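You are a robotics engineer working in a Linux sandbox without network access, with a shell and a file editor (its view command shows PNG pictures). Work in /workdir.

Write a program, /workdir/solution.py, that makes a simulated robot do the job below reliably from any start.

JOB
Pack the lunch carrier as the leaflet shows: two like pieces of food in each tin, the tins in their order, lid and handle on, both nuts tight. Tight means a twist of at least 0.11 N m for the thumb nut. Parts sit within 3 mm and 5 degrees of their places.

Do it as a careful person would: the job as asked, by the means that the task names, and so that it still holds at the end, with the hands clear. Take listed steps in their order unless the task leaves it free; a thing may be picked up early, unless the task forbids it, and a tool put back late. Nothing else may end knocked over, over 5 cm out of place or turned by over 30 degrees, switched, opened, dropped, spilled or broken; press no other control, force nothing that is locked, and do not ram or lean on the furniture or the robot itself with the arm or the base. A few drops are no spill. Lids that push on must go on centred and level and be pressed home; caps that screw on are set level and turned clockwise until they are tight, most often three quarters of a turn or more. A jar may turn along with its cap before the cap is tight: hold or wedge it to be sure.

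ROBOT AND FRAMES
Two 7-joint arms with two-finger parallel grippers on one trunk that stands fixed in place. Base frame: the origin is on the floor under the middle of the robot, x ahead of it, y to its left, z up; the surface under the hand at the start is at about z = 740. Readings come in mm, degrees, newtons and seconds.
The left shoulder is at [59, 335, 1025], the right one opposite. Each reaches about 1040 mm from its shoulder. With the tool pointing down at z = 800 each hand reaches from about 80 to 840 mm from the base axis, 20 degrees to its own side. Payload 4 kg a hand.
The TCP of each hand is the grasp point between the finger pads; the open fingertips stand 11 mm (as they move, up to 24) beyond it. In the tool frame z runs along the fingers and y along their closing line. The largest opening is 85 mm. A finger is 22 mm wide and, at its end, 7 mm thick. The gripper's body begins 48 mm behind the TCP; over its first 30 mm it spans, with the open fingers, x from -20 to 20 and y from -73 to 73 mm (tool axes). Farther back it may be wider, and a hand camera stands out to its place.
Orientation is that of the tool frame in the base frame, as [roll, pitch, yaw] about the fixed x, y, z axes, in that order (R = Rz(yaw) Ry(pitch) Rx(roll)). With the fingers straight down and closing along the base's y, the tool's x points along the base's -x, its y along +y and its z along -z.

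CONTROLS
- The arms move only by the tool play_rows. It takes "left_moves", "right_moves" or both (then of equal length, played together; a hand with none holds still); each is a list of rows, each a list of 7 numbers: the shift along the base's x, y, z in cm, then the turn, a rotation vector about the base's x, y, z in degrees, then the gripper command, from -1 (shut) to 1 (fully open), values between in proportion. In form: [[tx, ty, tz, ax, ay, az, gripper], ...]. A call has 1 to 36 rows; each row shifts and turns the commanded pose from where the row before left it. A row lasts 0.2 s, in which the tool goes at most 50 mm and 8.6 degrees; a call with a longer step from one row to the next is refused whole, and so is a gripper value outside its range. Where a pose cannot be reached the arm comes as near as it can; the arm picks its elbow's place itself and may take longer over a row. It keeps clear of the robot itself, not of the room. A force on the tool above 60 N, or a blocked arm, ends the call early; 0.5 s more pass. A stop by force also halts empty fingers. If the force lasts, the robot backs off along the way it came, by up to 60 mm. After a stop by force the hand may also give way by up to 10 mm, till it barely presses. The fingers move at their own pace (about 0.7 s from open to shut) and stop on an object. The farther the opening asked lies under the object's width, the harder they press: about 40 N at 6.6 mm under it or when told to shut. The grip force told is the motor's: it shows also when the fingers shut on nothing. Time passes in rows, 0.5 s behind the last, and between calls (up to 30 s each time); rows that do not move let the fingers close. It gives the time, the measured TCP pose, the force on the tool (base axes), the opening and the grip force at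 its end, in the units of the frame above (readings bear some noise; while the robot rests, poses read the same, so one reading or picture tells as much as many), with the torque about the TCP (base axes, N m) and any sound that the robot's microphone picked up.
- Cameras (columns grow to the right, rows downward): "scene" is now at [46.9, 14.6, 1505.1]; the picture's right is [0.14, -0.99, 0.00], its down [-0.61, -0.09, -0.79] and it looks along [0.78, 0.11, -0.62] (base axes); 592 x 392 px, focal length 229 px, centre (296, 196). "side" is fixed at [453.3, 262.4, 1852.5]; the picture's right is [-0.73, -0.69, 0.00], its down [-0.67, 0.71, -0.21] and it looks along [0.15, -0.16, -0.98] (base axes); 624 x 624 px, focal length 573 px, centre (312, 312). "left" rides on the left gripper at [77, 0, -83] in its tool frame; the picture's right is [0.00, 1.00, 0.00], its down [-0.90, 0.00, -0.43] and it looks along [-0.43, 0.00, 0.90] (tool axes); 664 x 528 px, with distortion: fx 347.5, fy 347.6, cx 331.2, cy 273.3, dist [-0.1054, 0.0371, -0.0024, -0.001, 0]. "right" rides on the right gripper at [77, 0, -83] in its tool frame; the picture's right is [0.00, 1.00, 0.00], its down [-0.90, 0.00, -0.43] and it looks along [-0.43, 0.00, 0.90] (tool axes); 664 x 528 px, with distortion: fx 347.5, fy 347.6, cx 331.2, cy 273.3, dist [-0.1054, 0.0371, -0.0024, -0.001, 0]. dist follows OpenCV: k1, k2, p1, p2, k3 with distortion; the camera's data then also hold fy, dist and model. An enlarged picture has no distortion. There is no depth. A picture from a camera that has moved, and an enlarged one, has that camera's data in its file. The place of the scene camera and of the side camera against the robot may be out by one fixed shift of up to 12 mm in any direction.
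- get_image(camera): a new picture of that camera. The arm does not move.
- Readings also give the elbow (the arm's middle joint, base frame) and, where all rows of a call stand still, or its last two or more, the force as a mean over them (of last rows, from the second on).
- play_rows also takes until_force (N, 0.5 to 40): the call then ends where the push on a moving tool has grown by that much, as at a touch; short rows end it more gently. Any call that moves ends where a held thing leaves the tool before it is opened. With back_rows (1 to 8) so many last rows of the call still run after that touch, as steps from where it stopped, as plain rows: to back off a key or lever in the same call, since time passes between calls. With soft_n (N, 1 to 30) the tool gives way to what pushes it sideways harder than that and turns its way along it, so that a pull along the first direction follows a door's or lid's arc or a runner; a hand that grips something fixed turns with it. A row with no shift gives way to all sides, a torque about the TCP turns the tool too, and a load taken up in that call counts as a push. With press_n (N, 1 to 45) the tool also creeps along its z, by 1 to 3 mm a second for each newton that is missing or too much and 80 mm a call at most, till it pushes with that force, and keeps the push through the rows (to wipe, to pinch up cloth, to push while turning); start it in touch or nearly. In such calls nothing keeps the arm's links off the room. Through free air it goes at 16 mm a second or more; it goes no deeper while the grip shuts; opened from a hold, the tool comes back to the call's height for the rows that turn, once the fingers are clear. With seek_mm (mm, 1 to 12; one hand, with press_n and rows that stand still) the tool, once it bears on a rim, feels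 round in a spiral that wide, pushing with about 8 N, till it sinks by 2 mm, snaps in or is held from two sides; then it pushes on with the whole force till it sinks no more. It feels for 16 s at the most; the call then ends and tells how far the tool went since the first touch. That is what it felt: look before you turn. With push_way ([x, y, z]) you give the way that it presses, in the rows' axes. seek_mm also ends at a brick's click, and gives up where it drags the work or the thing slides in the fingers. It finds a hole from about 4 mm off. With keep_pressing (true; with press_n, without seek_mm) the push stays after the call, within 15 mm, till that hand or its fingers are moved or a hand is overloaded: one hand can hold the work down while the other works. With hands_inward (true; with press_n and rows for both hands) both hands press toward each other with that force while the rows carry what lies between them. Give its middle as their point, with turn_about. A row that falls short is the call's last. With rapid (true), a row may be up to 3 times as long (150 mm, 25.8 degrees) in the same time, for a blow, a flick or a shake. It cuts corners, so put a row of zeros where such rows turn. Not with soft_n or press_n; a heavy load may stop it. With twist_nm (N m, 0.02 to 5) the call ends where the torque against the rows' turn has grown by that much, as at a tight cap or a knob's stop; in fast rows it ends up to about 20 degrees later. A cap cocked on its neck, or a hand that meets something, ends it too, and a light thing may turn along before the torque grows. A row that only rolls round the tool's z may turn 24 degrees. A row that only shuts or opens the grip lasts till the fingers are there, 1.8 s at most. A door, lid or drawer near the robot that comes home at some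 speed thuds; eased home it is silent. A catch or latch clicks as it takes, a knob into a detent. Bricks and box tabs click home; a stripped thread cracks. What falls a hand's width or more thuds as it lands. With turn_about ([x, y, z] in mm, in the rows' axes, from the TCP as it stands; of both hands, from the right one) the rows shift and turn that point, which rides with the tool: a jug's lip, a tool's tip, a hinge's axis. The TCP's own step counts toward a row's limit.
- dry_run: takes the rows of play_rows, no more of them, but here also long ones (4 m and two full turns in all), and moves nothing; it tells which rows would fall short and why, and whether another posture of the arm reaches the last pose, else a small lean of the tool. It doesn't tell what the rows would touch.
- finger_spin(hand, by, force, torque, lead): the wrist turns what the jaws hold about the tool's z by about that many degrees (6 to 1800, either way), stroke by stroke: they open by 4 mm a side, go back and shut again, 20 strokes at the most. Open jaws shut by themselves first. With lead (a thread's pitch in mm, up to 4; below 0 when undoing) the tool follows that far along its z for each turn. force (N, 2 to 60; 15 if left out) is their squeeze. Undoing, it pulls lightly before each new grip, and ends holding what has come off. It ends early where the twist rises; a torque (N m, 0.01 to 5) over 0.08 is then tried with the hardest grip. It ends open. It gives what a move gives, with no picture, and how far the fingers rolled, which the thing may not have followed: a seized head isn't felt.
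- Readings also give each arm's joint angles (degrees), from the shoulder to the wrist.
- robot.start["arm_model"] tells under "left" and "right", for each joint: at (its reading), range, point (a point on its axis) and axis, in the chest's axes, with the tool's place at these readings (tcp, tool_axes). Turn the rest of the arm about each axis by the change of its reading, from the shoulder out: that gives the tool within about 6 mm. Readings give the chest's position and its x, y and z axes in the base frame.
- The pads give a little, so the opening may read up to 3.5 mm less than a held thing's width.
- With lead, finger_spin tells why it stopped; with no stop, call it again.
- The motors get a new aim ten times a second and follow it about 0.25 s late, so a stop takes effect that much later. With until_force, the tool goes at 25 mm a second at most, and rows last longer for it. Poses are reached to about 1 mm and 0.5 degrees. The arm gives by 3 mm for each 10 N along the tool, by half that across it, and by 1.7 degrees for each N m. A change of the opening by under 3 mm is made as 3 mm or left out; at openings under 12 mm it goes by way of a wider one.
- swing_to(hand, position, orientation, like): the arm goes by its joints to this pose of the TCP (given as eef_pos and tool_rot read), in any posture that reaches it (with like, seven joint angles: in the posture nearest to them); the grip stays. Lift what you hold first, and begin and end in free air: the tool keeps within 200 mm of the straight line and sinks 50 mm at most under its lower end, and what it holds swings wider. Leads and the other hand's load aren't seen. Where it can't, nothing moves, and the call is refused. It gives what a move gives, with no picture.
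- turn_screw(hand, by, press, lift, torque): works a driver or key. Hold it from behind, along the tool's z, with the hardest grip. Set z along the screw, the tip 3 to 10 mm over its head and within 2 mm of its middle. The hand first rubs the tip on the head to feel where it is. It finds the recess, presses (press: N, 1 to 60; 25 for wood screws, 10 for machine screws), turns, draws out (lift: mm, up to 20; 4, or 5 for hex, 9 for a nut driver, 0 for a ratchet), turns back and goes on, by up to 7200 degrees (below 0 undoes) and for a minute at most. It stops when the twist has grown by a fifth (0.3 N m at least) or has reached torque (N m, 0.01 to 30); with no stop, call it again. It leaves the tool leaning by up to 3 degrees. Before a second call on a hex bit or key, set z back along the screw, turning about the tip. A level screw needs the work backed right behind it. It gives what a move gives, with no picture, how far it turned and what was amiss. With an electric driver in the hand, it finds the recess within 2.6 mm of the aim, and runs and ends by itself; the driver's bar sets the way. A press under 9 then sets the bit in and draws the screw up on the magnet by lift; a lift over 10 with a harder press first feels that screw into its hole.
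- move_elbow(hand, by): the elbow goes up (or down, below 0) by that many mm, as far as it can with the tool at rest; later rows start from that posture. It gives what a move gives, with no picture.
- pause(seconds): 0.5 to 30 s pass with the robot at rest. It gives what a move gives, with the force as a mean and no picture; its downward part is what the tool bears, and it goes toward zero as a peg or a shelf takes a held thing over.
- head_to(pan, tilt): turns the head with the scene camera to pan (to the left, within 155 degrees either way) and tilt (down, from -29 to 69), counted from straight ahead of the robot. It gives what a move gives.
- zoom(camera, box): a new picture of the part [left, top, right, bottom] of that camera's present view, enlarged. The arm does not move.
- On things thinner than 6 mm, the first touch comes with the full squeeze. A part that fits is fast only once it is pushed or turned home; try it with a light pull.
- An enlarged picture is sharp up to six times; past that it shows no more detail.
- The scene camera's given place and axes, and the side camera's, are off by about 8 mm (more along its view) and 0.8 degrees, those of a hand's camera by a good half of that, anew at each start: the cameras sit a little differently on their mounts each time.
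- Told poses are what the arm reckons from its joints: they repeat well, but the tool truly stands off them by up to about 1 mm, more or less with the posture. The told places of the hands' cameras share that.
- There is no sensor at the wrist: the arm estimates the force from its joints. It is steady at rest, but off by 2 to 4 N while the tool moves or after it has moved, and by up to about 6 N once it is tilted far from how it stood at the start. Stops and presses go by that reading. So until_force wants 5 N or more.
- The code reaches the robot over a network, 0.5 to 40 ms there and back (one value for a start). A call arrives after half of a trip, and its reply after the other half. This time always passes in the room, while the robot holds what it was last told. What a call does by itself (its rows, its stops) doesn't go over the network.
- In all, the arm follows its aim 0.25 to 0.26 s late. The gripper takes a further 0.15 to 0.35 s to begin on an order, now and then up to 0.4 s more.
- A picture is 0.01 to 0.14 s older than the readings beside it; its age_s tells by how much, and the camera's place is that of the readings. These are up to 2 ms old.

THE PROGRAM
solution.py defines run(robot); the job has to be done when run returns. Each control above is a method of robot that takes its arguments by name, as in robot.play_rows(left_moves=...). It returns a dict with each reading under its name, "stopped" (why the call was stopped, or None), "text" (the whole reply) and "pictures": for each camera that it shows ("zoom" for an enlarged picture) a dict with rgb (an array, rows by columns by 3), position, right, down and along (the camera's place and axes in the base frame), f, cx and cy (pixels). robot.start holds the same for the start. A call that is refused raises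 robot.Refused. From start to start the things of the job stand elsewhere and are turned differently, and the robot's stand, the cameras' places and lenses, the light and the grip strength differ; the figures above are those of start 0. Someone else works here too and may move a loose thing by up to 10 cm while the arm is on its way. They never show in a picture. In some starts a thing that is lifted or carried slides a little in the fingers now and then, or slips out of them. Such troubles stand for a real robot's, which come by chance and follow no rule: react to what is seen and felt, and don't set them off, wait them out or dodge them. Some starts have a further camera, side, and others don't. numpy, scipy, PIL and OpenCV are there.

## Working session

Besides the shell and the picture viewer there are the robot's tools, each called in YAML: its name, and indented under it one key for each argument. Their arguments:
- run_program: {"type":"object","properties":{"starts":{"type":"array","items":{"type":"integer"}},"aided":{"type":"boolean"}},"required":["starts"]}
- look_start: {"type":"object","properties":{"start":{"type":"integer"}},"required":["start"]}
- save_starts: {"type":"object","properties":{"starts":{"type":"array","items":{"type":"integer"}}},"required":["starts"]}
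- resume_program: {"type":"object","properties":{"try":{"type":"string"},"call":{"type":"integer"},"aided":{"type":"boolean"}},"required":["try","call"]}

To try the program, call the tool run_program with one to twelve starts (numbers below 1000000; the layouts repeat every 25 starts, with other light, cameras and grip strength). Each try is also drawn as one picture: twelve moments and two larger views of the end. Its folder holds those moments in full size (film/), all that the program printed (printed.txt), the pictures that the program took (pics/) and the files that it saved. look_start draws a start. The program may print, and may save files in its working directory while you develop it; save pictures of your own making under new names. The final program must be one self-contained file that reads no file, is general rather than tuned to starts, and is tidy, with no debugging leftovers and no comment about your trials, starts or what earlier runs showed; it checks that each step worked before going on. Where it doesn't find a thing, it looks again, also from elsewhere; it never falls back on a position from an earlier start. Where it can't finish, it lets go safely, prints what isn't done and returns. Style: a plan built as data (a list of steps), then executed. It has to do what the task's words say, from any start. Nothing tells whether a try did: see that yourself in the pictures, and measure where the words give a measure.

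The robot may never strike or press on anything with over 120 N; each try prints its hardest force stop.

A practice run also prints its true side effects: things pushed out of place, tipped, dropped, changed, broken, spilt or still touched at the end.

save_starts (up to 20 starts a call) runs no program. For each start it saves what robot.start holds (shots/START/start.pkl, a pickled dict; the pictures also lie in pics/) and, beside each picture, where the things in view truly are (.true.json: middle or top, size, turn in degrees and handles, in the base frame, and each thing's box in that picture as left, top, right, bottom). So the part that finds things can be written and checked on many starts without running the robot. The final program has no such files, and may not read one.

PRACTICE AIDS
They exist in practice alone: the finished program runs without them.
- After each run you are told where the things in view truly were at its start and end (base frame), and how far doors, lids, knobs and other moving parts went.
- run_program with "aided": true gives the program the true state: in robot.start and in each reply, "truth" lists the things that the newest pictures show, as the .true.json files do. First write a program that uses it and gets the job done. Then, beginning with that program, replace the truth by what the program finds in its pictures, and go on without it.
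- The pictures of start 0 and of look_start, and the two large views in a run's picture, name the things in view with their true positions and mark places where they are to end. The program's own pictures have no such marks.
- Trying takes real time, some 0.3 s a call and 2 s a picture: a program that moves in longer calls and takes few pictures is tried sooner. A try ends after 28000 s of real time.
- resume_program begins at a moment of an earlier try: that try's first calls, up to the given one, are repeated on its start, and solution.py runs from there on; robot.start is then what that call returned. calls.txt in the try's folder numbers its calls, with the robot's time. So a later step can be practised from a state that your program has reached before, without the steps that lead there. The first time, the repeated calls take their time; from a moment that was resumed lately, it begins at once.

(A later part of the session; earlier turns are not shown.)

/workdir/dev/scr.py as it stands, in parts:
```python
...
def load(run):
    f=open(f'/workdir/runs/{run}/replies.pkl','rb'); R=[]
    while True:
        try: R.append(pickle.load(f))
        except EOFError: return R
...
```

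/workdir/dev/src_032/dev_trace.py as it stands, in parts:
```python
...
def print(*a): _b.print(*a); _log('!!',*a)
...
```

run_program:
  starts: [62,63,64,65,66,67,68,69,70,71,72,73]
  aided: true

```text
start 62: the program ran to its end; ended at 1269 s after 907 calls; force stops 0; side effects: none; picture: runs/033_start62/film.png
truly, at the start (base frame, mm): carrier frame middle [674.0, 204.0, 813.0], turned -17.0 degrees; green tin middle [609.0, 394.0, 760.0], turned -92.0 degrees; stuffed vine leaf middle [603.0, -181.0, 755.0], turned -7.0 degrees; stuffed vine leaf middle [665.0, -28.0, 755.0], turned 33.0 degrees; red tin middle [777.0, 615.0, 760.0], turned -20.0 degrees; kibbeh dome middle [595.0, -31.0, 757.0], turned -87.0 degrees; kibbeh dome middle [669.0, -103.0, 757.0], turned 73.0 degrees; yellow tin middle [781.0, 391.0, 760.0], turned -90.0 degrees; semolina biscuit middle [599.0, -106.0, 755.0], turned -47.0 degrees; semolina biscuit middle [672.0, -177.0, 755.0], turned 113.0 degrees; carrier lid middle [825.0, 18.0, 754.0], turned -178.0 degrees; carrier handle middle [845.0, -173.0, 771.0], turned 60.0 degrees; thumb nut middle [725.0, 70.0, 748.0], turned 163.0 degrees; thumb nut middle [539.0, 248.0, 748.0], turned -44.0 degrees; blue platter middle [634.0, -104.0, 746.0], turned -87.0 degrees
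truly, at the end (base frame, mm): carrier frame middle [614.0, 190.0, 813.0], turned 85.0 degrees; green tin middle [614.0, 189.0, 767.0], turned -94.0 degrees; stuffed vine leaf middle [591.0, 187.0, 762.0], turned 17.0 degrees; stuffed vine leaf middle [640.0, 189.0, 762.0], turned 61.0 degrees; red tin middle [613.0, 190.0, 807.0], turned 85.0 degrees; kibbeh dome middle [646.0, 198.0, 804.0], turned -46.0 degrees; kibbeh dome middle [589.0, 197.0, 804.0], turned 124.0 degrees; yellow tin middle [613.0, 189.0, 847.0], turned -94.0 degrees; semolina biscuit middle [641.0, 195.0, 842.0], turned 17.0 degrees; semolina biscuit middle [589.0, 197.0, 842.0], turned 108.0 degrees; carrier lid middle [614.0, 189.0, 875.0], turned -158.0 degrees; carrier handle middle [613.0, 191.0, 902.0], turned 85.0 degrees; thumb nut middle [607.0, 115.0, 883.0], turned 5.0 degrees; thumb nut middle [620.0, 265.0, 889.0], turned -90.0 degrees; blue platter middle [634.0, -104.0, 746.0], turned -87.0 degrees
pack the handle: the right arm fell short
pack the nut: the left arm stopped in row 5 (left hand): the held thing left the tool; the commanded pose is now the measured one
pack the nut: the nut is not to be seen from near by
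pack the nut: the nut is not to be seen
pack the nut: the nut is not to be seen
pack the nut: the nut is not to be seen
pack the nut: the nut is not to be seen
pack the nut: the nut is not to be seen
pack the nut: the nut is not to be seen
Not done: pack the nut; run the second nut down; tighten both nuts; take the hands away; probe

start 63: the program ran to its end; ended at 1219 s after 891 calls; force stops 0; side effects: none; picture: runs/033_start63/film.png
truly, at the start (base frame, mm): carrier frame middle [669.0, 133.0, 813.0], turned 12.0 degrees; green tin middle [534.0, 384.0, 760.0], turned -91.0 degrees; stuffed vine leaf middle [514.0, -208.0, 755.0], turned -16.0 degrees; stuffed vine leaf middle [598.0, -65.0, 755.0], turned 24.0 degrees; red tin middle [750.0, 567.0, 760.0], turned 63.0 degrees; kibbeh dome middle [528.0, -59.0, 757.0], turned -96.0 degrees; kibbeh dome middle [591.0, -140.0, 757.0], turned 64.0 degrees; yellow tin middle [783.0, 341.0, 760.0], turned -111.0 degrees; semolina biscuit middle [521.0, -133.0, 755.0], turned -56.0 degrees; semolina biscuit middle [583.0, -215.0, 755.0], turned 104.0 degrees; carrier lid middle [733.0, -37.0, 754.0], turned -88.0 degrees; carrier handle middle [878.0, -207.0, 771.0], turned 81.0 degrees; thumb nut middle [648.0, 369.0, 748.0], turned -90.0 degrees; thumb nut middle [477.0, 89.0, 748.0], turned 46.0 degrees; blue platter middle [556.0, -137.0, 746.0], turned -96.0 degrees
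truly, at the end (base frame, mm): carrier frame middle [598.0, 132.0, 813.0], turned 65.0 degrees; green tin middle [597.0, 132.0, 767.0], turned -115.0 degrees; stuffed vine leaf middle [624.0, 120.0, 762.0], turned 4.0 degrees; stuffed vine leaf middle [571.0, 143.0, 762.0], turned 44.0 degrees; red tin middle [598.0, 131.0, 807.0], turned 64.0 degrees; kibbeh dome middle [572.0, 145.0, 804.0], turned -75.0 degrees; kibbeh dome middle [624.0, 118.0, 804.0], turned 78.0 degrees; yellow tin middle [598.0, 132.0, 847.0], turned -115.0 degrees; semolina biscuit middle [572.0, 145.0, 842.0], turned -35.0 degrees; semolina biscuit middle [625.0, 120.0, 842.0], turned 126.0 degrees; carrier lid middle [598.0, 133.0, 875.0], turned -83.0 degrees; carrier handle middle [599.0, 131.0, 902.0], turned 65.0 degrees; thumb nut middle [629.0, 200.0, 883.0], turned 127.0 degrees; thumb nut middle [566.0, 64.0, 883.0], turned 53.0 degrees; blue platter middle [556.0, -137.0, 746.0], turned -96.0 degrees
pack the red tin: the fingers met something by the red tin
The lunch carrier is packed.

start 64: the program ran to its end; ended at 1251 s after 938 calls; force stops 0; side effects: none; picture: runs/033_start64/film.png
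truly, at the start (base frame, mm): carrier frame middle [711.0, 138.0, 813.0], turned -172.0 degrees; green tin middle [582.0, 386.0, 760.0], turned -180.0 degrees; stuffed vine leaf middle [553.0, -236.0, 755.0], turned -7.0 degrees; stuffed vine leaf middle [614.0, -82.0, 755.0], turned 33.0 degrees; red tin middle [819.0, 542.0, 760.0], turned -6.0 degrees; kibbeh dome middle [544.0, -86.0, 757.0], turned -87.0 degrees; kibbeh dome middle [619.0, -157.0, 757.0], turned 73.0 degrees; yellow tin middle [788.0, 356.0, 760.0], turned -96.0 degrees; semolina biscuit middle [549.0, -161.0, 755.0], turned -47.0 degrees; semolina biscuit middle [623.0, -232.0, 755.0], turned 113.0 degrees; carrier lid middle [771.0, -57.0, 754.0], turned 72.0 degrees; carrier handle middle [789.0, -266.0, 771.0], turned 65.0 degrees; thumb nut middle [584.0, 176.0, 748.0], turned 14.0 degrees; thumb nut middle [516.0, 23.0, 748.0], turned 31.0 degrees; blue platter middle [584.0, -159.0, 746.0], turned -87.0 degrees
truly, at the end (base frame, mm): carrier frame middle [597.0, 107.0, 813.0], turned -115.0 degrees; green tin middle [597.0, 108.0, 767.0], turned -115.0 degrees; stuffed vine leaf middle [623.0, 95.0, 762.0], turned -1.0 degrees; stuffed vine leaf middle [571.0, 121.0, 762.0], turned 38.0 degrees; red tin middle [597.0, 106.0, 807.0], turned -115.0 degrees; kibbeh dome middle [571.0, 119.0, 804.0], turned -82.0 degrees; kibbeh dome middle [623.0, 94.0, 804.0], turned 86.0 degrees; yellow tin middle [598.0, 107.0, 847.0], turned 65.0 degrees; semolina biscuit middle [572.0, 119.0, 842.0], turned -42.0 degrees; semolina biscuit middle [624.0, 93.0, 842.0], turned 41.0 degrees; carrier lid middle [598.0, 107.0, 875.0], turned 92.0 degrees; carrier handle middle [598.0, 107.0,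 902.0], turned 65.0 degrees; thumb nut middle [629.0, 175.0, 883.0], turned -124.0 degrees; thumb nut middle [565.0, 39.0, 883.0], turned 56.0 degrees; blue platter middle [584.0, -159.0, 746.0], turned -87.0 degrees
The lunch carrier is packed.

start 65: the program ran to its end; ended at 1213 s after 898 calls; force stops 0; side effects: none; picture: runs/033_start65/film.png
truly, at the start (base frame, mm): carrier frame middle [685.0, 150.0, 813.0], turned -90.0 degrees; green tin middle [535.0, 357.0, 760.0], turned -88.0 degrees; stuffed vine leaf middle [514.0, -161.0, 755.0], turned -17.0 degrees; stuffed vine leaf middle [601.0, -20.0, 755.0], turned 23.0 degrees; red tin middle [628.0, 585.0, 760.0], turned 78.0 degrees; kibbeh dome middle [531.0, -12.0, 757.0], turned -97.0 degrees; kibbeh dome middle [592.0, -95.0, 757.0], turned 63.0 degrees; yellow tin middle [751.0, 378.0, 760.0], turned -102.0 degrees; semolina biscuit middle [523.0, -86.0, 755.0], turned -57.0 degrees; semolina biscuit middle [584.0, -169.0, 755.0], turned 103.0 degrees; carrier lid middle [777.0, -71.0, 754.0], turned 94.0 degrees; carrier handle middle [731.0, -344.0, 771.0], turned 127.0 degrees; thumb nut middle [549.0, 161.0, 748.0], turned 15.0 degrees; thumb nut middle [814.0, 53.0, 748.0], turned 170.0 degrees; blue platter middle [557.0, -91.0, 746.0], turned -97.0 degrees
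truly, at the end (base frame, mm): carrier frame middle [548.0, 174.0, 813.0], turned -106.0 degrees; green tin middle [547.0, 174.0, 767.0], turned 74.0 degrees; stuffed vine leaf middle [576.0, 166.0, 762.0], turned 12.0 degrees; stuffed vine leaf middle [520.0, 181.0, 762.0], turned 53.0 degrees; red tin middle [548.0, 173.0, 807.0], turned -106.0 degrees; kibbeh dome middle [521.0, 181.0, 804.0], turned -68.0 degrees; kibbeh dome middle [575.0, 165.0, 804.0], turned 78.0 degrees; yellow tin middle [548.0, 174.0, 847.0], turned 74.0 degrees; semolina biscuit middle [520.0, 181.0, 842.0], turned -25.0 degrees; semolina biscuit middle [576.0, 166.0, 842.0], turned 131.0 degrees; carrier lid middle [549.0, 174.0, 875.0], turned 123.0 degrees; carrier handle middle [549.0, 173.0, 902.0], turned -106.0 degrees; thumb nut middle [569.0, 246.0, 883.0], turned -77.0 degrees; thumb nut middle [528.0, 102.0, 883.0], turned -171.0 degrees; blue platter middle [557.0, -91.0, 746.0], turned -97.0 degrees
pack the biscuit: the fingers did not find the floor by the biscuit
The lunch carrier is packed.

start 66: the program ran to its end; ended at 1168 s after 869 calls; force stops 0; side effects: none; picture: runs/033_start66/film.png
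truly, at the start (base frame, mm): carrier frame middle [760.0, 182.0, 813.0], turned 80.0 degrees; green tin middle [593.0, 332.0, 760.0], turned -97.0 degrees; stuffed vine leaf middle [526.0, -178.0, 755.0], turned -11.0 degrees; stuffed vine leaf middle [598.0, -29.0, 755.0], turned 29.0 degrees; red tin middle [556.0, 572.0, 760.0], turned 63.0 degrees; kibbeh dome middle [528.0, -28.0, 757.0], turned -91.0 degrees; kibbeh dome middle [597.0, -104.0, 757.0], turned 69.0 degrees; yellow tin middle [794.0, 429.0, 760.0], turned -24.0 degrees; semolina biscuit middle [527.0, -103.0, 755.0], turned -51.0 degrees; semolina biscuit middle [596.0, -179.0, 755.0], turned 109.0 degrees; carrier lid middle [723.0, -100.0, 754.0], turned 177.0 degrees; carrier handle middle [594.0, -315.0, 771.0], turned 31.0 degrees; thumb nut middle [637.0, 90.0, 748.0], turned -62.0 degrees; thumb nut middle [877.0, 181.0, 748.0], turned 91.0 degrees; blue platter middle [562.0, -103.0, 746.0], turned -91.0 degrees
truly, at the end (base frame, mm): carrier frame middle [561.0, 166.0, 813.0], turned 73.0 degrees; green tin middle [560.0, 167.0, 767.0], turned 73.0 degrees; stuffed vine leaf middle [587.0, 159.0, 762.0], turned 18.0 degrees; stuffed vine leaf middle [533.0, 175.0, 762.0], turned 44.0 degrees; red tin middle [561.0, 166.0, 807.0], turned -107.0 degrees; kibbeh dome middle [534.0, 175.0, 804.0], turned -62.0 degrees; kibbeh dome middle [588.0, 158.0, 804.0], turned 83.0 degrees; yellow tin middle [561.0, 166.0, 847.0], turned -106.0 degrees; semolina biscuit middle [534.0, 174.0, 842.0], turned -23.0 degrees; semolina biscuit middle [589.0, 158.0, 842.0], turned 120.0 degrees; carrier lid middle [561.0, 165.0, 875.0], turned -159.0 degrees; carrier handle middle [562.0, 167.0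, 902.0], turned 73.0 degrees; thumb nut middle [582.0, 238.0, 883.0], turned -152.0 degrees; thumb nut middle [539.0, 94.0, 883.0], turned 91.0 degrees; blue platter middle [562.0, -103.0, 746.0], turned -91.0 degrees
The lunch carrier is packed.

start 67: the program ran to its end; ended at 560 s after 375 calls; force stops 0; side effects: none; picture: runs/033_start67/film.png
truly, at the start (base frame, mm): carrier frame middle [690.0, 190.0, 813.0], turned 176.0 degrees; green tin middle [611.0, 449.0, 760.0], turned -94.0 degrees; stuffed vine leaf middle [550.0, -162.0, 755.0], turned -15.0 degrees; stuffed vine leaf middle [632.0, -18.0, 755.0], turned 25.0 degrees; red tin middle [797.0, 691.0, 760.0], turned -157.0 degrees; kibbeh dome middle [562.0, -12.0, 757.0], turned -95.0 degrees; kibbeh dome middle [626.0, -93.0, 757.0], turned 65.0 degrees; yellow tin middle [825.0, 392.0, 760.0], turned -89.0 degrees; semolina biscuit middle [556.0, -87.0, 755.0], turned -55.0 degrees; semolina biscuit middle [620.0, -168.0, 755.0], turned 105.0 degrees; carrier lid middle [804.0, -8.0, 754.0], turned 9.0 degrees; carrier handle middle [675.0, -271.0, 771.0], turned 7.0 degrees; thumb nut middle [711.0, 307.0, 748.0], turned -99.0 degrees; thumb nut middle [645.0, 301.0, 748.0], turned -166.0 degrees; blue platter middle [591.0, -90.0, 746.0], turned -95.0 degrees
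truly, at the end (base frame, mm): carrier frame middle [592.0, 167.0, 813.0], turned -114.0 degrees; green tin middle [592.0, 168.0, 767.0], turned -114.0 degrees; stuffed vine leaf middle [566.0, 181.0, 762.0], turned 6.0 degrees; stuffed vine leaf middle [616.0, 155.0, 762.0], turned -30.0 degrees; red tin middle [593.0, 166.0, 807.0], turned -114.0 degrees; kibbeh dome middle [611.0, 150.0, 804.0], turned -75.0 degrees; kibbeh dome middle [563.0, 177.0, 804.0], turned 72.0 degrees; yellow tin middle [590.0, 167.0, 848.0], turned -114.0 degrees; semolina biscuit middle [619.0, 147.0, 841.0], turned -33.0 degrees; semolina biscuit middle [566.0, 169.0, 846.0], turned 148.0 degrees; carrier lid middle [804.0, -8.0, 754.0], turned 9.0 degrees; carrier handle middle [675.0, -271.0, 771.0], turned 7.0 degrees; thumb nut middle [711.0, 307.0, 748.0], turned -99.0 degrees; thumb nut middle [640.0, 341.0, 748.0], turned -159.0 degrees; blue platter middle [591.0, -90.0, 746.0], turned -95.0 degrees
pack the yellow tin: the left arm stopped in row 9 (left hand): the held thing left the tool; the commanded pose is now the measured one
pack the biscuit: the left arm stopped in row 15 (left hand): the held thing left the tool; the commanded pose is now the measured one
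pack the biscuit: the fingers did not find the floor by the biscuit
pack the biscuit: the fingers did not find the floor by the biscuit
pack the biscuit: the fingers did not find the floor by the biscuit
pack the biscuit: the fingers did not find the floor by the biscuit
pack the biscuit: the fingers did not find the floor by the biscuit
pack the biscuit: the fingers did not find the floor by the biscuit
pack the biscuit: the fingers did not find the floor by the biscuit
Not done: pack the biscuit; pack the lid; pack the handle; pack the nut; run the first nut down; pack the nut; run the second nut down; tighten both nuts; take the hands away; probe

start 68: the program ran to its end; ended at 1482 s after 1085 calls; force stops 0; side effects: none; picture: runs/033_start68/film.png
truly, at the start (base frame, mm): carrier frame middle [695.0, 33.0, 813.0], turned -78.0 degrees; green tin middle [591.0, 265.0, 760.0], turned -90.0 degrees; stuffed vine leaf middle [591.0, -330.0, 755.0], turned 0.0 degrees; stuffed vine leaf middle [633.0, -170.0, 755.0], turned 40.0 degrees; red tin middle [658.0, 490.0, 760.0], turned 70.0 degrees; kibbeh dome middle [564.0, -183.0, 757.0], turned -80.0 degrees; kibbeh dome middle [646.0, -244.0, 757.0], turned 80.0 degrees; yellow tin middle [841.0, 279.0, 760.0], turned -85.0 degrees; semolina biscuit middle [577.0, -257.0, 755.0], turned -40.0 degrees; semolina biscuit middle [660.0, -318.0, 755.0], turned 120.0 degrees; carrier lid middle [887.0, -41.0, 754.0], turned -88.0 degrees; carrier handle middle [889.0, -325.0, 771.0], turned -25.0 degrees; thumb nut middle [538.0, 63.0, 748.0], turned 99.0 degrees; thumb nut middle [537.0, 137.0, 748.0], turned -74.0 degrees; blue platter middle [612.0, -250.0, 746.0], turned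 -80.0 degrees
truly, at the end (base frame, mm): carrier frame middle [633.0, 35.0, 813.0], turned -117.0 degrees; green tin middle [632.0, 35.0, 767.0], turned -117.0 degrees; stuffed vine leaf middle [659.0, 22.0, 762.0], turned 2.0 degrees; stuffed vine leaf middle [607.0, 47.0, 762.0], turned -32.0 degrees; red tin middle [634.0, 35.0, 807.0], turned 63.0 degrees; kibbeh dome middle [608.0, 48.0, 804.0], turned -80.0 degrees; kibbeh dome middle [660.0, 23.0, 804.0], turned 66.0 degrees; yellow tin middle [634.0, 35.0, 847.0], turned -117.0 degrees; semolina biscuit middle [610.0, 49.0, 842.0], turned -82.0 degrees; semolina biscuit middle [660.0, 22.0, 842.0], turned 125.0 degrees; carrier lid middle [635.0, 36.0, 875.0], turned -67.0 degrees; carrier handle middle [634.0, 35.0, 902.0], turned 63.0 degrees; thumb nut middle [667.0, 102.0, 883.0], turned -5.0 degrees; thumb nut middle [599.0, -32.0, 883.0], turned -87.0 degrees; blue platter middle [612.0, -250.0, 746.0], turned -80.0 degrees
pack the green tin: the left arm stopped in row 13 (left hand): the held thing left the tool; the commanded pose is now the measured one
pack the vine leaf: the right arm stopped in row 10 (right hand): the held thing left the tool; the commanded pose is now the measured one
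pack the lid: the right arm stopped in row 4 (right hand): the held thing left the tool; the commanded pose is now the measured one
pack the nut: the nut did not meet the rod
pack the nut: the nut did not meet the rod
pack the nut: the nut cannot be brought to its place as it is held
pack the nut: the nut does not go in
pack the nut: the nut did not meet the rod
pack the nut: the nut did not meet the rod
The lunch carrier is packed.

start 69: the program ran to its end; ended at 1458 s after 1072 calls; force stops 0; side effects: none; picture: runs/033_start69/film.png
truly, at the start (base frame, mm): carrier frame middle [712.0, 221.0, 813.0], turned 177.0 degrees; green tin middle [539.0, 355.0, 760.0], turned -88.0 degrees; stuffed vine leaf middle [519.0, -84.0, 755.0], turned -8.0 degrees; stuffed vine leaf middle [583.0, 69.0, 755.0], turned 32.0 degrees; red tin middle [668.0, 656.0, 760.0], turned -104.0 degrees; kibbeh dome middle [513.0, 66.0, 757.0], turned -88.0 degrees; kibbeh dome middle [586.0, -6.0, 757.0], turned 72.0 degrees; yellow tin middle [784.0, 397.0, 760.0], turned -100.0 degrees; semolina biscuit middle [516.0, -9.0, 755.0], turned -48.0 degrees; semolina biscuit middle [589.0, -81.0, 755.0], turned 112.0 degrees; carrier lid middle [753.0, -14.0, 754.0], turned -87.0 degrees; carrier handle middle [750.0, -209.0, 771.0], turned 53.0 degrees; thumb nut middle [592.0, 205.0, 748.0], turned -14.0 degrees; thumb nut middle [661.0, 376.0, 748.0], turned 29.0 degrees; blue platter middle [551.0, -8.0, 746.0], turned -88.0 degrees
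truly, at the end (base frame, mm): carrier frame middle [551.0, 244.0, 813.0], turned -128.0 degrees; green tin middle [551.0, 245.0, 767.0], turned -128.0 degrees; stuffed vine leaf middle [529.0, 261.0, 762.0], turned -90.0 degrees; stuffed vine leaf middle [575.0, 225.0, 762.0], turned 24.0 degrees; red tin middle [551.0, 244.0, 807.0], turned -129.0 degrees; kibbeh dome middle [573.0, 225.0, 804.0], turned -97.0 degrees; kibbeh dome middle [529.0, 261.0, 804.0], turned 62.0 degrees; yellow tin middle [551.0, 244.0, 847.0], turned -129.0 degrees; semolina biscuit middle [572.0, 224.0, 842.0], turned -57.0 degrees; semolina biscuit middle [527.0, 260.0, 842.0], turned 25.0 degrees; carrier lid middle [550.0, 244.0, 875.0], turned -80.0 degrees; carrier handle middle [551.0, 243.0, 902.0], turned 52.0 degrees; thumb nut middle [597.0, 303.0, 883.0], turned -111.0 degrees; thumb nut middle [504.0, 185.0, 883.0], turned 47.0 degrees
pack the handle: the right arm stopped in row 4 (right hand): the held thing left the tool; the commanded pose is now the measured one
pack the handle: the right arm fell short
pack the handle: the right arm fell short
pack the handle: the right arm fell short
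pack the handle: the right arm fell short
pack the handle: the right arm fell short
pack the handle: the handle cannot be brought to its place as it is held
The lunch carrier is packed.

start 70: the program ran to its end; ended at 1212 s after 901 calls; force stops 0; side effects: none; picture: runs/033_start70/film.png
truly, at the start (base frame, mm): carrier frame middle [565.0, 177.0, 813.0], turned -153.0 degrees; green tin middle [521.0, 417.0, 760.0], turned 69.0 degrees; stuffed vine leaf middle [530.0, -227.0, 755.0], turned -7.0 degrees; stuffed vine leaf middle [590.0, -74.0, 755.0], turned 33.0 degrees; red tin middle [802.0, 617.0, 760.0], turned -29.0 degrees; kibbeh dome middle [521.0, -78.0, 757.0], turned -87.0 degrees; kibbeh dome middle [595.0, -148.0, 757.0], turned 73.0 degrees; yellow tin middle [737.0, 433.0, 760.0], turned 9.0 degrees; semolina biscuit middle [525.0, -153.0, 755.0], turned -47.0 degrees; semolina biscuit middle [599.0, -223.0, 755.0], turned 113.0 degrees; carrier lid middle [764.0, 45.0, 754.0], turned -102.0 degrees; carrier handle middle [808.0, -207.0, 771.0], turned 13.0 degrees; thumb nut middle [737.0, 227.0, 748.0], turned 30.0 degrees; thumb nut middle [707.0, 315.0, 748.0], turned -36.0 degrees; blue platter middle [560.0, -151.0, 746.0], turned -87.0 degrees
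truly, at the end (base frame, mm): carrier frame middle [545.0, 154.0, 813.0], turned -112.0 degrees; green tin middle [545.0, 153.0, 767.0], turned 68.0 degrees; stuffed vine leaf middle [519.0, 164.0, 762.0], turned 40.0 degrees; red tin middle [545.0, 154.0, 807.0], turned 68.0 degrees; kibbeh dome middle [520.0, 164.0, 804.0], turned -65.0 degrees; kibbeh dome middle [572.0, 143.0, 804.0], turned 86.0 degrees; yellow tin middle [546.0, 155.0, 847.0], turned 67.0 degrees; semolina biscuit middle [520.0, 166.0, 842.0], turned -39.0 degrees; semolina biscuit middle [573.0, 143.0, 842.0], turned 41.0 degrees; carrier lid middle [546.0, 155.0, 875.0], turned -96.0 degrees; carrier handle middle [546.0, 154.0, 902.0], turned 68.0 degrees; thumb nut middle [517.0, 85.0, 883.0], turned 43.0 degrees; thumb nut middle [574.0, 224.0, 883.0], turned -174.0 degrees; blue platter middle [560.0, -151.0, 746.0], turned -87.0 degrees
pack the yellow tin: the yellow tin is not in the hand
The lunch carrier is packed.

start 71: the program ran to its end; ended at 1203 s after 909 calls; force stops 0; side effects: none; picture: runs/033_start71/film.png
truly, at the start (base frame, mm): carrier frame middle [699.0, 155.0, 813.0], turned 5.0 degrees; green tin middle [595.0, 335.0, 760.0], turned -96.0 degrees; stuffed vine leaf middle [549.0, -234.0, 755.0], turned -12.0 degrees; stuffed vine leaf middle [624.0, -86.0, 755.0], turned 28.0 degrees; red tin middle [656.0, 607.0, 760.0], turned 76.0 degrees; kibbeh dome middle [554.0, -84.0, 757.0], turned -92.0 degrees; kibbeh dome middle [622.0, -161.0, 757.0], turned 68.0 degrees; yellow tin middle [872.0, 468.0, 760.0], turned 11.0 degrees; semolina biscuit middle [552.0, -159.0, 755.0], turned -52.0 degrees; semolina biscuit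 middle [619.0, -236.0, 755.0], turned 108.0 degrees; carrier lid middle [873.0, -16.0, 754.0], turned 92.0 degrees; carrier handle middle [816.0, -245.0, 771.0], turned -39.0 degrees; thumb nut middle [763.0, 291.0, 748.0], turned 132.0 degrees; thumb nut middle [829.0, 304.0, 748.0], turned -175.0 degrees; blue platter middle [587.0, -160.0, 746.0], turned -92.0 degrees
truly, at the end (base frame, mm): carrier frame middle [592.0, 102.0, 813.0], turned 66.0 degrees; green tin middle [591.0, 102.0, 767.0], turned -114.0 degrees; stuffed vine leaf middle [617.0, 90.0, 762.0], turned -4.0 degrees; stuffed vine leaf middle [566.0, 112.0, 762.0], turned 49.0 degrees; red tin middle [593.0, 103.0, 807.0], turned 66.0 degrees; kibbeh dome middle [567.0, 115.0, 804.0], turned -70.0 degrees; kibbeh dome middle [618.0, 92.0, 804.0], turned 81.0 degrees; yellow tin middle [592.0, 101.0, 847.0], turned -115.0 degrees; semolina biscuit middle [567.0, 113.0, 842.0], turned -32.0 degrees; semolina biscuit middle [618.0, 88.0, 842.0], turned 53.0 degrees; carrier lid middle [592.0, 100.0, 875.0], turned 113.0 degrees; carrier handle middle [591.0, 101.0, 902.0], turned 66.0 degrees; thumb nut middle [623.0, 170.0, 883.0], turned 0.0 degrees; thumb nut middle [562.0, 34.0, 883.0], turned -158.0 degrees; blue platter middle [587.0, -160.0, 746.0], turned -92.0 degrees
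pack the nut: the nut does not sit right
The lunch carrier is packed.

start 72: the program ran to its end; ended at 909 s after 675 calls; force stops 0; side effects: none; picture: runs/033_start72/film.png
truly, at the start (base frame, mm): carrier frame middle [757.0, 146.0, 813.0], turned -46.0 degrees; green tin middle [531.0, 307.0, 760.0], turned 84.0 degrees; stuffed vine leaf middle [510.0, -188.0, 755.0], turned -19.0 degrees; stuffed vine leaf middle [602.0, -50.0, 755.0], turned 21.0 degrees; red tin middle [750.0, 609.0, 760.0], turned 95.0 degrees; kibbeh dome middle [533.0, -40.0, 757.0], turned -99.0 degrees; kibbeh dome middle [591.0, -124.0, 757.0], turned 61.0 degrees; yellow tin middle [766.0, 377.0, 760.0], turned -1.0 degrees; semolina biscuit middle [521.0, -114.0, 755.0], turned -59.0 degrees; semolina biscuit middle [579.0, -199.0, 755.0], turned 101.0 degrees; carrier lid middle [747.0, -71.0, 754.0], turned -80.0 degrees; carrier handle middle [719.0, -257.0, 771.0], turned 79.0 degrees; thumb nut middle [582.0, 179.0, 748.0], turned 64.0 degrees; thumb nut middle [556.0, 80.0, 748.0], turned 2.0 degrees; blue platter middle [556.0, -119.0, 746.0], turned -99.0 degrees
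truly, at the end (base frame, mm): carrier frame middle [515.0, 94.0, 813.0], turned -114.0 degrees; green tin middle [514.0, 93.0, 767.0], turned -114.0 degrees; stuffed vine leaf middle [548.0, 97.0, 762.0], turned -10.0 degrees; stuffed vine leaf middle [495.0, 111.0, 762.0], turned 41.0 degrees; red tin middle [514.0, 94.0, 807.0], turned -114.0 degrees; kibbeh dome middle [545.0, 103.0, 804.0], turned 56.0 degrees; yellow tin middle [514.0, 93.0, 847.0], turned -115.0 degrees; semolina biscuit middle [487.0, 113.0, 842.0], turned -26.0 degrees; semolina biscuit middle [546.0, 100.0, 842.0], turned 75.0 degrees; carrier lid middle [513.0, 92.0, 875.0], turned -60.0 degrees; carrier handle middle [514.0, 100.0, 908.0], turned 63.0 degrees; thumb nut middle [546.0, 162.0, 883.0], turned 140.0 degrees; thumb nut middle [514.0, 238.0, 748.0], turned -7.0 degrees; blue platter middle [556.0, -119.0, 746.0], turned -99.0 degrees
pack the nut: the carrier has been moved
pack the nut: the frame is not to be seen
pack the nut: the frame is not to be seen
pack the nut: the frame is not to be seen
pack the nut: the frame is not to be seen
pack the nut: the frame is not to be seen
pack the nut: the frame is not to be seen
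pack the nut: the frame is not to be seen
Not done: pack the nut; run the second nut down; tighten both nuts; take the hands away; probe

start 73: the program ran to its end; ended at 980 s after 704 calls; force stops 0; side effects: none; picture: runs/033_start73/film.png
truly, at the start (base frame, mm): carrier frame middle [722.0, 94.0, 813.0], turned 176.0 degrees; green tin middle [558.0, 308.0, 760.0], turned -32.0 degrees; stuffed vine leaf middle [536.0, -292.0, 755.0], turned -8.0 degrees; stuffed vine leaf middle [601.0, -139.0, 755.0], turned 32.0 degrees; red tin middle [610.0, 551.0, 760.0], turned 5.0 degrees; kibbeh dome middle [531.0, -142.0, 757.0], turned -88.0 degrees; kibbeh dome middle [604.0, -214.0, 757.0], turned 72.0 degrees; yellow tin middle [790.0, 279.0, 760.0], turned 89.0 degrees; semolina biscuit middle [534.0, -217.0, 755.0], turned -48.0 degrees; semolina biscuit middle [606.0, -289.0, 755.0], turned 112.0 degrees; carrier lid middle [754.0, -102.0, 754.0], turned -99.0 degrees; carrier handle middle [834.0, -275.0, 771.0], turned -78.0 degrees; thumb nut middle [529.0, 87.0, 748.0], turned 61.0 degrees; thumb nut middle [868.0, -24.0, 748.0], turned -6.0 degrees; blue platter middle [569.0, -216.0, 746.0], turned -88.0 degrees
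truly, at the end (base frame, mm): carrier frame middle [631.0, 56.0, 813.0], turned -117.0 degrees; green tin middle [631.0, 56.0, 767.0], turned 63.0 degrees; stuffed vine leaf middle [606.0, 68.0, 762.0], turned -80.0 degrees; stuffed vine leaf middle [657.0, 43.0, 762.0], turned 51.0 degrees; red tin middle [631.0, 57.0, 807.0], turned -117.0 degrees; kibbeh dome middle [657.0, 44.0, 804.0], turned -85.0 degrees; kibbeh dome middle [605.0, 71.0, 804.0], turned 16.0 degrees; yellow tin middle [631.0, 55.0, 847.0], turned 62.0 degrees; semolina biscuit middle [657.0, 41.0, 842.0], turned -46.0 degrees; semolina biscuit middle [606.0, 68.0, 842.0], turned 39.0 degrees; carrier lid middle [631.0, 55.0, 875.0], turned -81.0 degrees; carrier handle middle [631.0, 54.0, 904.0], turned -118.0 degrees; thumb nut middle [597.0, -11.0, 883.0], turned 7.0 degrees; thumb nut middle [523.0, 206.0, 748.0], turned 8.0 degrees; blue platter middle [569.0, -216.0, 746.0], turned -88.0 degrees
pack the green tin: the left arm stopped in row 5 (left hand): the held thing left the tool; the commanded pose is now the measured one
pack the green tin: the left arm stopped in row 5 (left hand): the held thing left the tool; the commanded pose is now the measured one
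pack the kibbeh: the kibbeh does not sit right
pack the nut: the nut did not meet the rod
pack the nut: the nut did not meet the rod
pack the nut: the nut did not meet the rod
pack the nut: the nut did not meet the rod
pack the nut: the nut did not meet the rod
pack the nut: the nut did not meet the rod
pack the nut: the nut did not meet the rod
pack the nut: the nut did not meet the rod
Not done: pack the nut; run the second nut down; tighten both nuts; take the hands away; probe
```

```bash
cd /workdir; for s in 63 64 65 66 68 69 70 71; do echo "== $s $(grep 'XX squeeze' runs/033_start$s/log.txt) $(grep '== tighten\|== take the' runs/033_start$s/log.txt | sed 's/.* t//; s/ cpu.*//' | tr '\n' ' ')"; python3 dev/t12.py 033_start$s 2050 | cut -c1-130 | sed -E 's/\[875.0, 875.0\] //; s/\[ *-?[0-9.]+ +-?[0-9.]+ *\]//' | awk '/T/' | tail -7 | grep -v "T1[0-2]/\|T[0-9]/[0-9.]*$" | head -6; grep "^XX [0-9s]" runs/033_start$s/log.txt | grep -v squeeze | awk '{printf "%s%s c%s r%s | ", $2, substr($3,1,1), $(NF-6), $(NF-4)}'; echo; done 2>&1 | cut -c1-220
```

```text
== 63 XX squeeze 16 981.5 1188.5 
864 [2203, 2204] 69.0   c24.8 T1/24.8! T1/24.8! T22/23.2!
879 [2203, 2204] 69.0   T1/24.8!
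881 [2203, 2204] 69.0   T1/24.8!
883 [2203, 2204] 69.0   T2/24.8!
shutt c69.0 r354.0 | 0.15T c69.0 r354.0 | 0.2T c69.0 r354.0 | 0.25T c69.0 r354.0 | 0.3F c69.0 r354.0 | 0.4T c69.0 r353.0 | 0.6F c65.0 r348.0 | 
== 64 XX squeeze 16 989.3 1221.5 
911 [2208, 2183] -115.0   c24.8 T1/24.8! T1/24.8! T1/24.8!
926 [2208, 2183] -115.0   T1/23.0!
928 [2208, 2184] -115.0   T1/23.0!
930 [2208, 2185] -115.0   T1/23.0!
934 [2208, 2199] -115.0   T3/23.0!
shutt c-115.0 r196.0 | 0.15T c-115.0 r196.0 | 0.2T c-115.0 r195.0 | 0.25T c-115.0 r194.0 | 0.3T c-115.0 r183.0 | 0.4T c-115.0 r180.0 | 0.6F c-115.0 r171.0 | 
== 65 XX squeeze 18 977.1 1183.6 
871 [2181, 2205] -106.0   c24.0 T2/24.5! T0/24.5! T0/24.5!
886 [2181, 2205] -106.0   T0/24.0!
888 [2181, 2205] -106.0   T0/24.0!
890 [2181, 2205] -106.0   T0/24.0!
892 [2181, 2205] -106.0   T1/24.5!
896 [2181, 2205] -106.0   T13/24.5
shutt c-106.0 r295.0 | 0.15T c-106.0 r295.0 | 0.2T c-106.0 r295.0 | 0.25T c-106.0 r295.0 | 0.3T c-106.0 r295.0 | 0.4F c-106.0 r295.0 | 0.6F c-106.0 r295.0 | 
== 66 XX squeeze 18 959.1 1140.9 
842 [2198, 2190] 74.0   c24.9 T17/23.1! T1/23.1! T1/23.1!
857 [2198, 2192] 74.0   T1/24.9!
859 [2198, 2194] 74.0   T0/24.9!
861 [2198, 2197] 74.0   T1/24.9!
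863 [2198, 2199] 74.0   T1/24.4!
865 [2198, 2204] 74.0   T4/24.4!
shutt c74.0 r35.0 | 0.15T c74.0 r33.0 | 0.2T c74.0 r31.0 | 0.25T c74.0 r28.0 | 0.3T c74.0 r26.0 | 0.4T c74.0 r21.0 | 0.6F c73.0 r18.0 | 
== 68 XX squeeze 18 1242.5 1450.2 
1058 [2192, 2189] -117.0   c24.8 T29/24.0! T4/24.5! T4/24.8!
1077 [2192, 2191] -117.0   T3/23.1!
shutt c-117.0 r39.0 | 0.15F c-117.0 r39.0 | 0.2T c-117.0 r40.0 | 0.25T c-117.0 r37.0 | 0.3F c-117.0 r30.0 | 0.4F c-117.0 r30.0 | 0.6F c-117.0 r30.0 | 
== 69 XX squeeze 18 1199.4 1421.8 
1045 [2189, 2180] -125.0   c24.9 T2/24.9! T18/23.2! T2/23.2!
1066 [2189, 2201] -124.0   T1/23.2!
1068 [2189, 2206] -124.0   T6/23.2!
shutt c-124.0 r48.0 | 0.15T c-124.0 r48.0 | 0.2F c-124.0 r39.0 | 0.25T c-124.0 r29.0 | 0.3T c-124.0 r27.0 | 0.4T c-124.0 r22.0 | 0.6F c-128.0 r17.0 | 
== 70 XX squeeze 18 972.8 1182.3 
874 [2207, 2183] -112.0   c24.8 T18/23.2! T3/23.2! T2/23.2!
889 [2207, 2183] -112.0   T0/24.8!
891 [2207, 2180] -112.0   T1/24.8!
895 [2207, 2180] -112.0   T6/23.2!
shutt c-112.0 r174.0 | 0.15T c-112.0 r174.0 | 0.2T c-112.0 r177.0 | 0.25F c-112.0 r177.0 | 0.3T c-112.0 r177.0 | 0.4F c-112.0 r166.0 | 0.6F c-112.0 r155.0 | 
== 71 XX squeeze 18 970.0 1173.0 
882 [2191, 2164] 66.0   c23.9 T0/23.7! T0/23.2! T1/23.2!
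897 [2191, 2164] 66.0   T1/23.2!
899 [2191, 2165] 66.0   T1/23.2!
901 [2191, 2166] 66.0   T1/23.2!
903 [2191, 2167] 66.0   T1/23.2!
905 [2191, 2172] 66.0   T6/23.2!
shutt c66.0 r151.0 | 0.15T c66.0 r151.0 | 0.2T c66.0 r150.0 | 0.25T c66.0 r149.0 | 0.3T c66.0 r148.0 | 0.4T c66.0 r143.0 | 0.6F c66.0 r136.0 | 
```

```bash
cd /workdir; cat > dev/t43.py <<'EOF'
import sys,re,numpy as np
sys.path.insert(0,'dev')
from scr import load,wrap
for d in sys.argv[1:]:
    R=load(d); F={}
    for n,name,k,o in R:
        if name=='play_rows' and 'left_moves' in k and 22<o['left_finger_gap']<26 and 895<o['left_eef_pos'][2]<912:
            F.setdefault((round((k['left_moves'][0][6]+1)*42.5),'flat' if o['left_finger_gap']<23.5 else 'corner'),[]).append(o['left_finger_force'])
    print(d,' '.join(f'{k[0]}{k[1][0]}:{np.min(v):.0f}-{np.median(v):.0f}-{np.max(v):.0f}' for k,v in sorted(F.items())))
EOF
python3 dev/t43.py 033_start{63,64,65,66,68,69,70,71}; for s in 69 71; do python3 dev/t12.py 033_start$s 2050 | cut -c1-130 | sed -E 's/\[875.0, 875.0\] //; s/\[ *-?[0-9.]+ +-?[0-9.]+ *\]//' | head -9; done; grep -h "^XX [0-9]" runs/033_start{63,66,69}/log.txt | cut -c1-100 | tail -12
```

```text
033_start63 0c:32-33-33 0f:33-33-33 16c:26-32-33 16f:27-28-29 20c:18-21-22 20f:17-19-20
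033_start64 0f:39-40-40 16c:31-39-40 16f:34-37-39 20c:19-23-27 20f:16-19-20
033_start65 0c:23-24-24 18c:21-23-24 18f:18-19-20 20c:17-18-19 20f:15-16-18
033_start66 0c:41-42-42 18c:38-41-41 18f:31-35-37 20c:20-25-28 20f:18-20-22
033_start68 0c:20-21-21 0f:21-21-21 18c:18-20-21 18f:17-18-18 20c:19-20-21 20f:17-19-21
033_start69 0c:33-33-33 0f:32-33-33 18c:22-32-32 18f:18-19-21 20c:18-19-22 20f:17-19-19
033_start70 0c:39-40-40 0f:40-40-40 18c:23-24-24 18f:21-22-22 20c:17-19-20 20f:16-18-20
033_start71 0c:25-25-25 0f:25-25-25 18c:19-21-25 18f:17-18-21 20c:18-19-20 20f:16-17-18
959 [2215, 2099] -124.0   c23.2 T68/23.2
961 [2211, 2099] -124.0  
964 [2201, 2100] -124.0  
966 [2200, 2101] -124.0  
977 [2215, 2099] -124.0   c24.4 T7/24.4! T1/24.1! T4/23.5!
979 [2211, 2099] -124.0  
983 [2198, 2104] -124.0  
992 [2195, 2171] -124.0   c24.9 T68/24.9
1010 [2191, 2171] -124.0   c24.9 T0/24.9! T1/24.9! T2/24.9!
812 [2122, 2099] 66.0   c24.4 T80/23.9
828 [2188, 2099] 66.0   c24.8 T79/23.2
845 [2188, 2156] 66.0   c24.8 T42/24.8! T6/24.8! T2/24.4!
864 [2191, 2156] 66.0   c24.4 T1/23.9! T0/23.9! T1/23.9!
882 [2191, 2164] 66.0   c23.9 T0/23.7! T0/23.2! T1/23.2!
895 [2191, 2164] 66.0   c23.2
897 [2191, 2164] 66.0   T1/23.2!
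899 [2191, 2165] 66.0   T1/23.2!
901 [2191, 2166] 66.0   T1/23.2!
XX 0.15 True tool 112.2 carrier 74.0 rel 33.0 g 24.9 41.5 []
XX 0.2 True tool 111.9 carrier 74.0 rel 31.0 g 24.9 41.8 []
XX 0.25 True tool 111.2 carrier 74.0 rel 28.0 g 24.9 42.1 []
XX 0.3 True tool 110.6 carrier 74.0 rel 26.0 g 24.4 41.2 []
XX 0.4 True tool 107.0 carrier 74.0 rel 21.0 g 24.4 42.3 []
XX 0.6 False tool 95.6 carrier 73.0 rel 18.0 g 24.9 41.6 []
XX 0.15 True tool -96.1 carrier -124.0 rel 48.0 g 23.2 32.9 []
XX 0.2 False tool -107.4 carrier -124.0 rel 39.0 g 23.2 32.9 []
XX 0.25 True tool -118.0 carrier -124.0 rel 29.0 g 23.2 32.8 []
XX 0.3 True tool -119.2 carrier -124.0 rel 27.0 g 23.2 33.4 []
XX 0.4 True tool -125.7 carrier -124.0 rel 22.0 g 23.2 32.8 []
XX 0.6 False tool -137.2 carrier -128.0 rel 17.0 g 23.5 32.6 []
```

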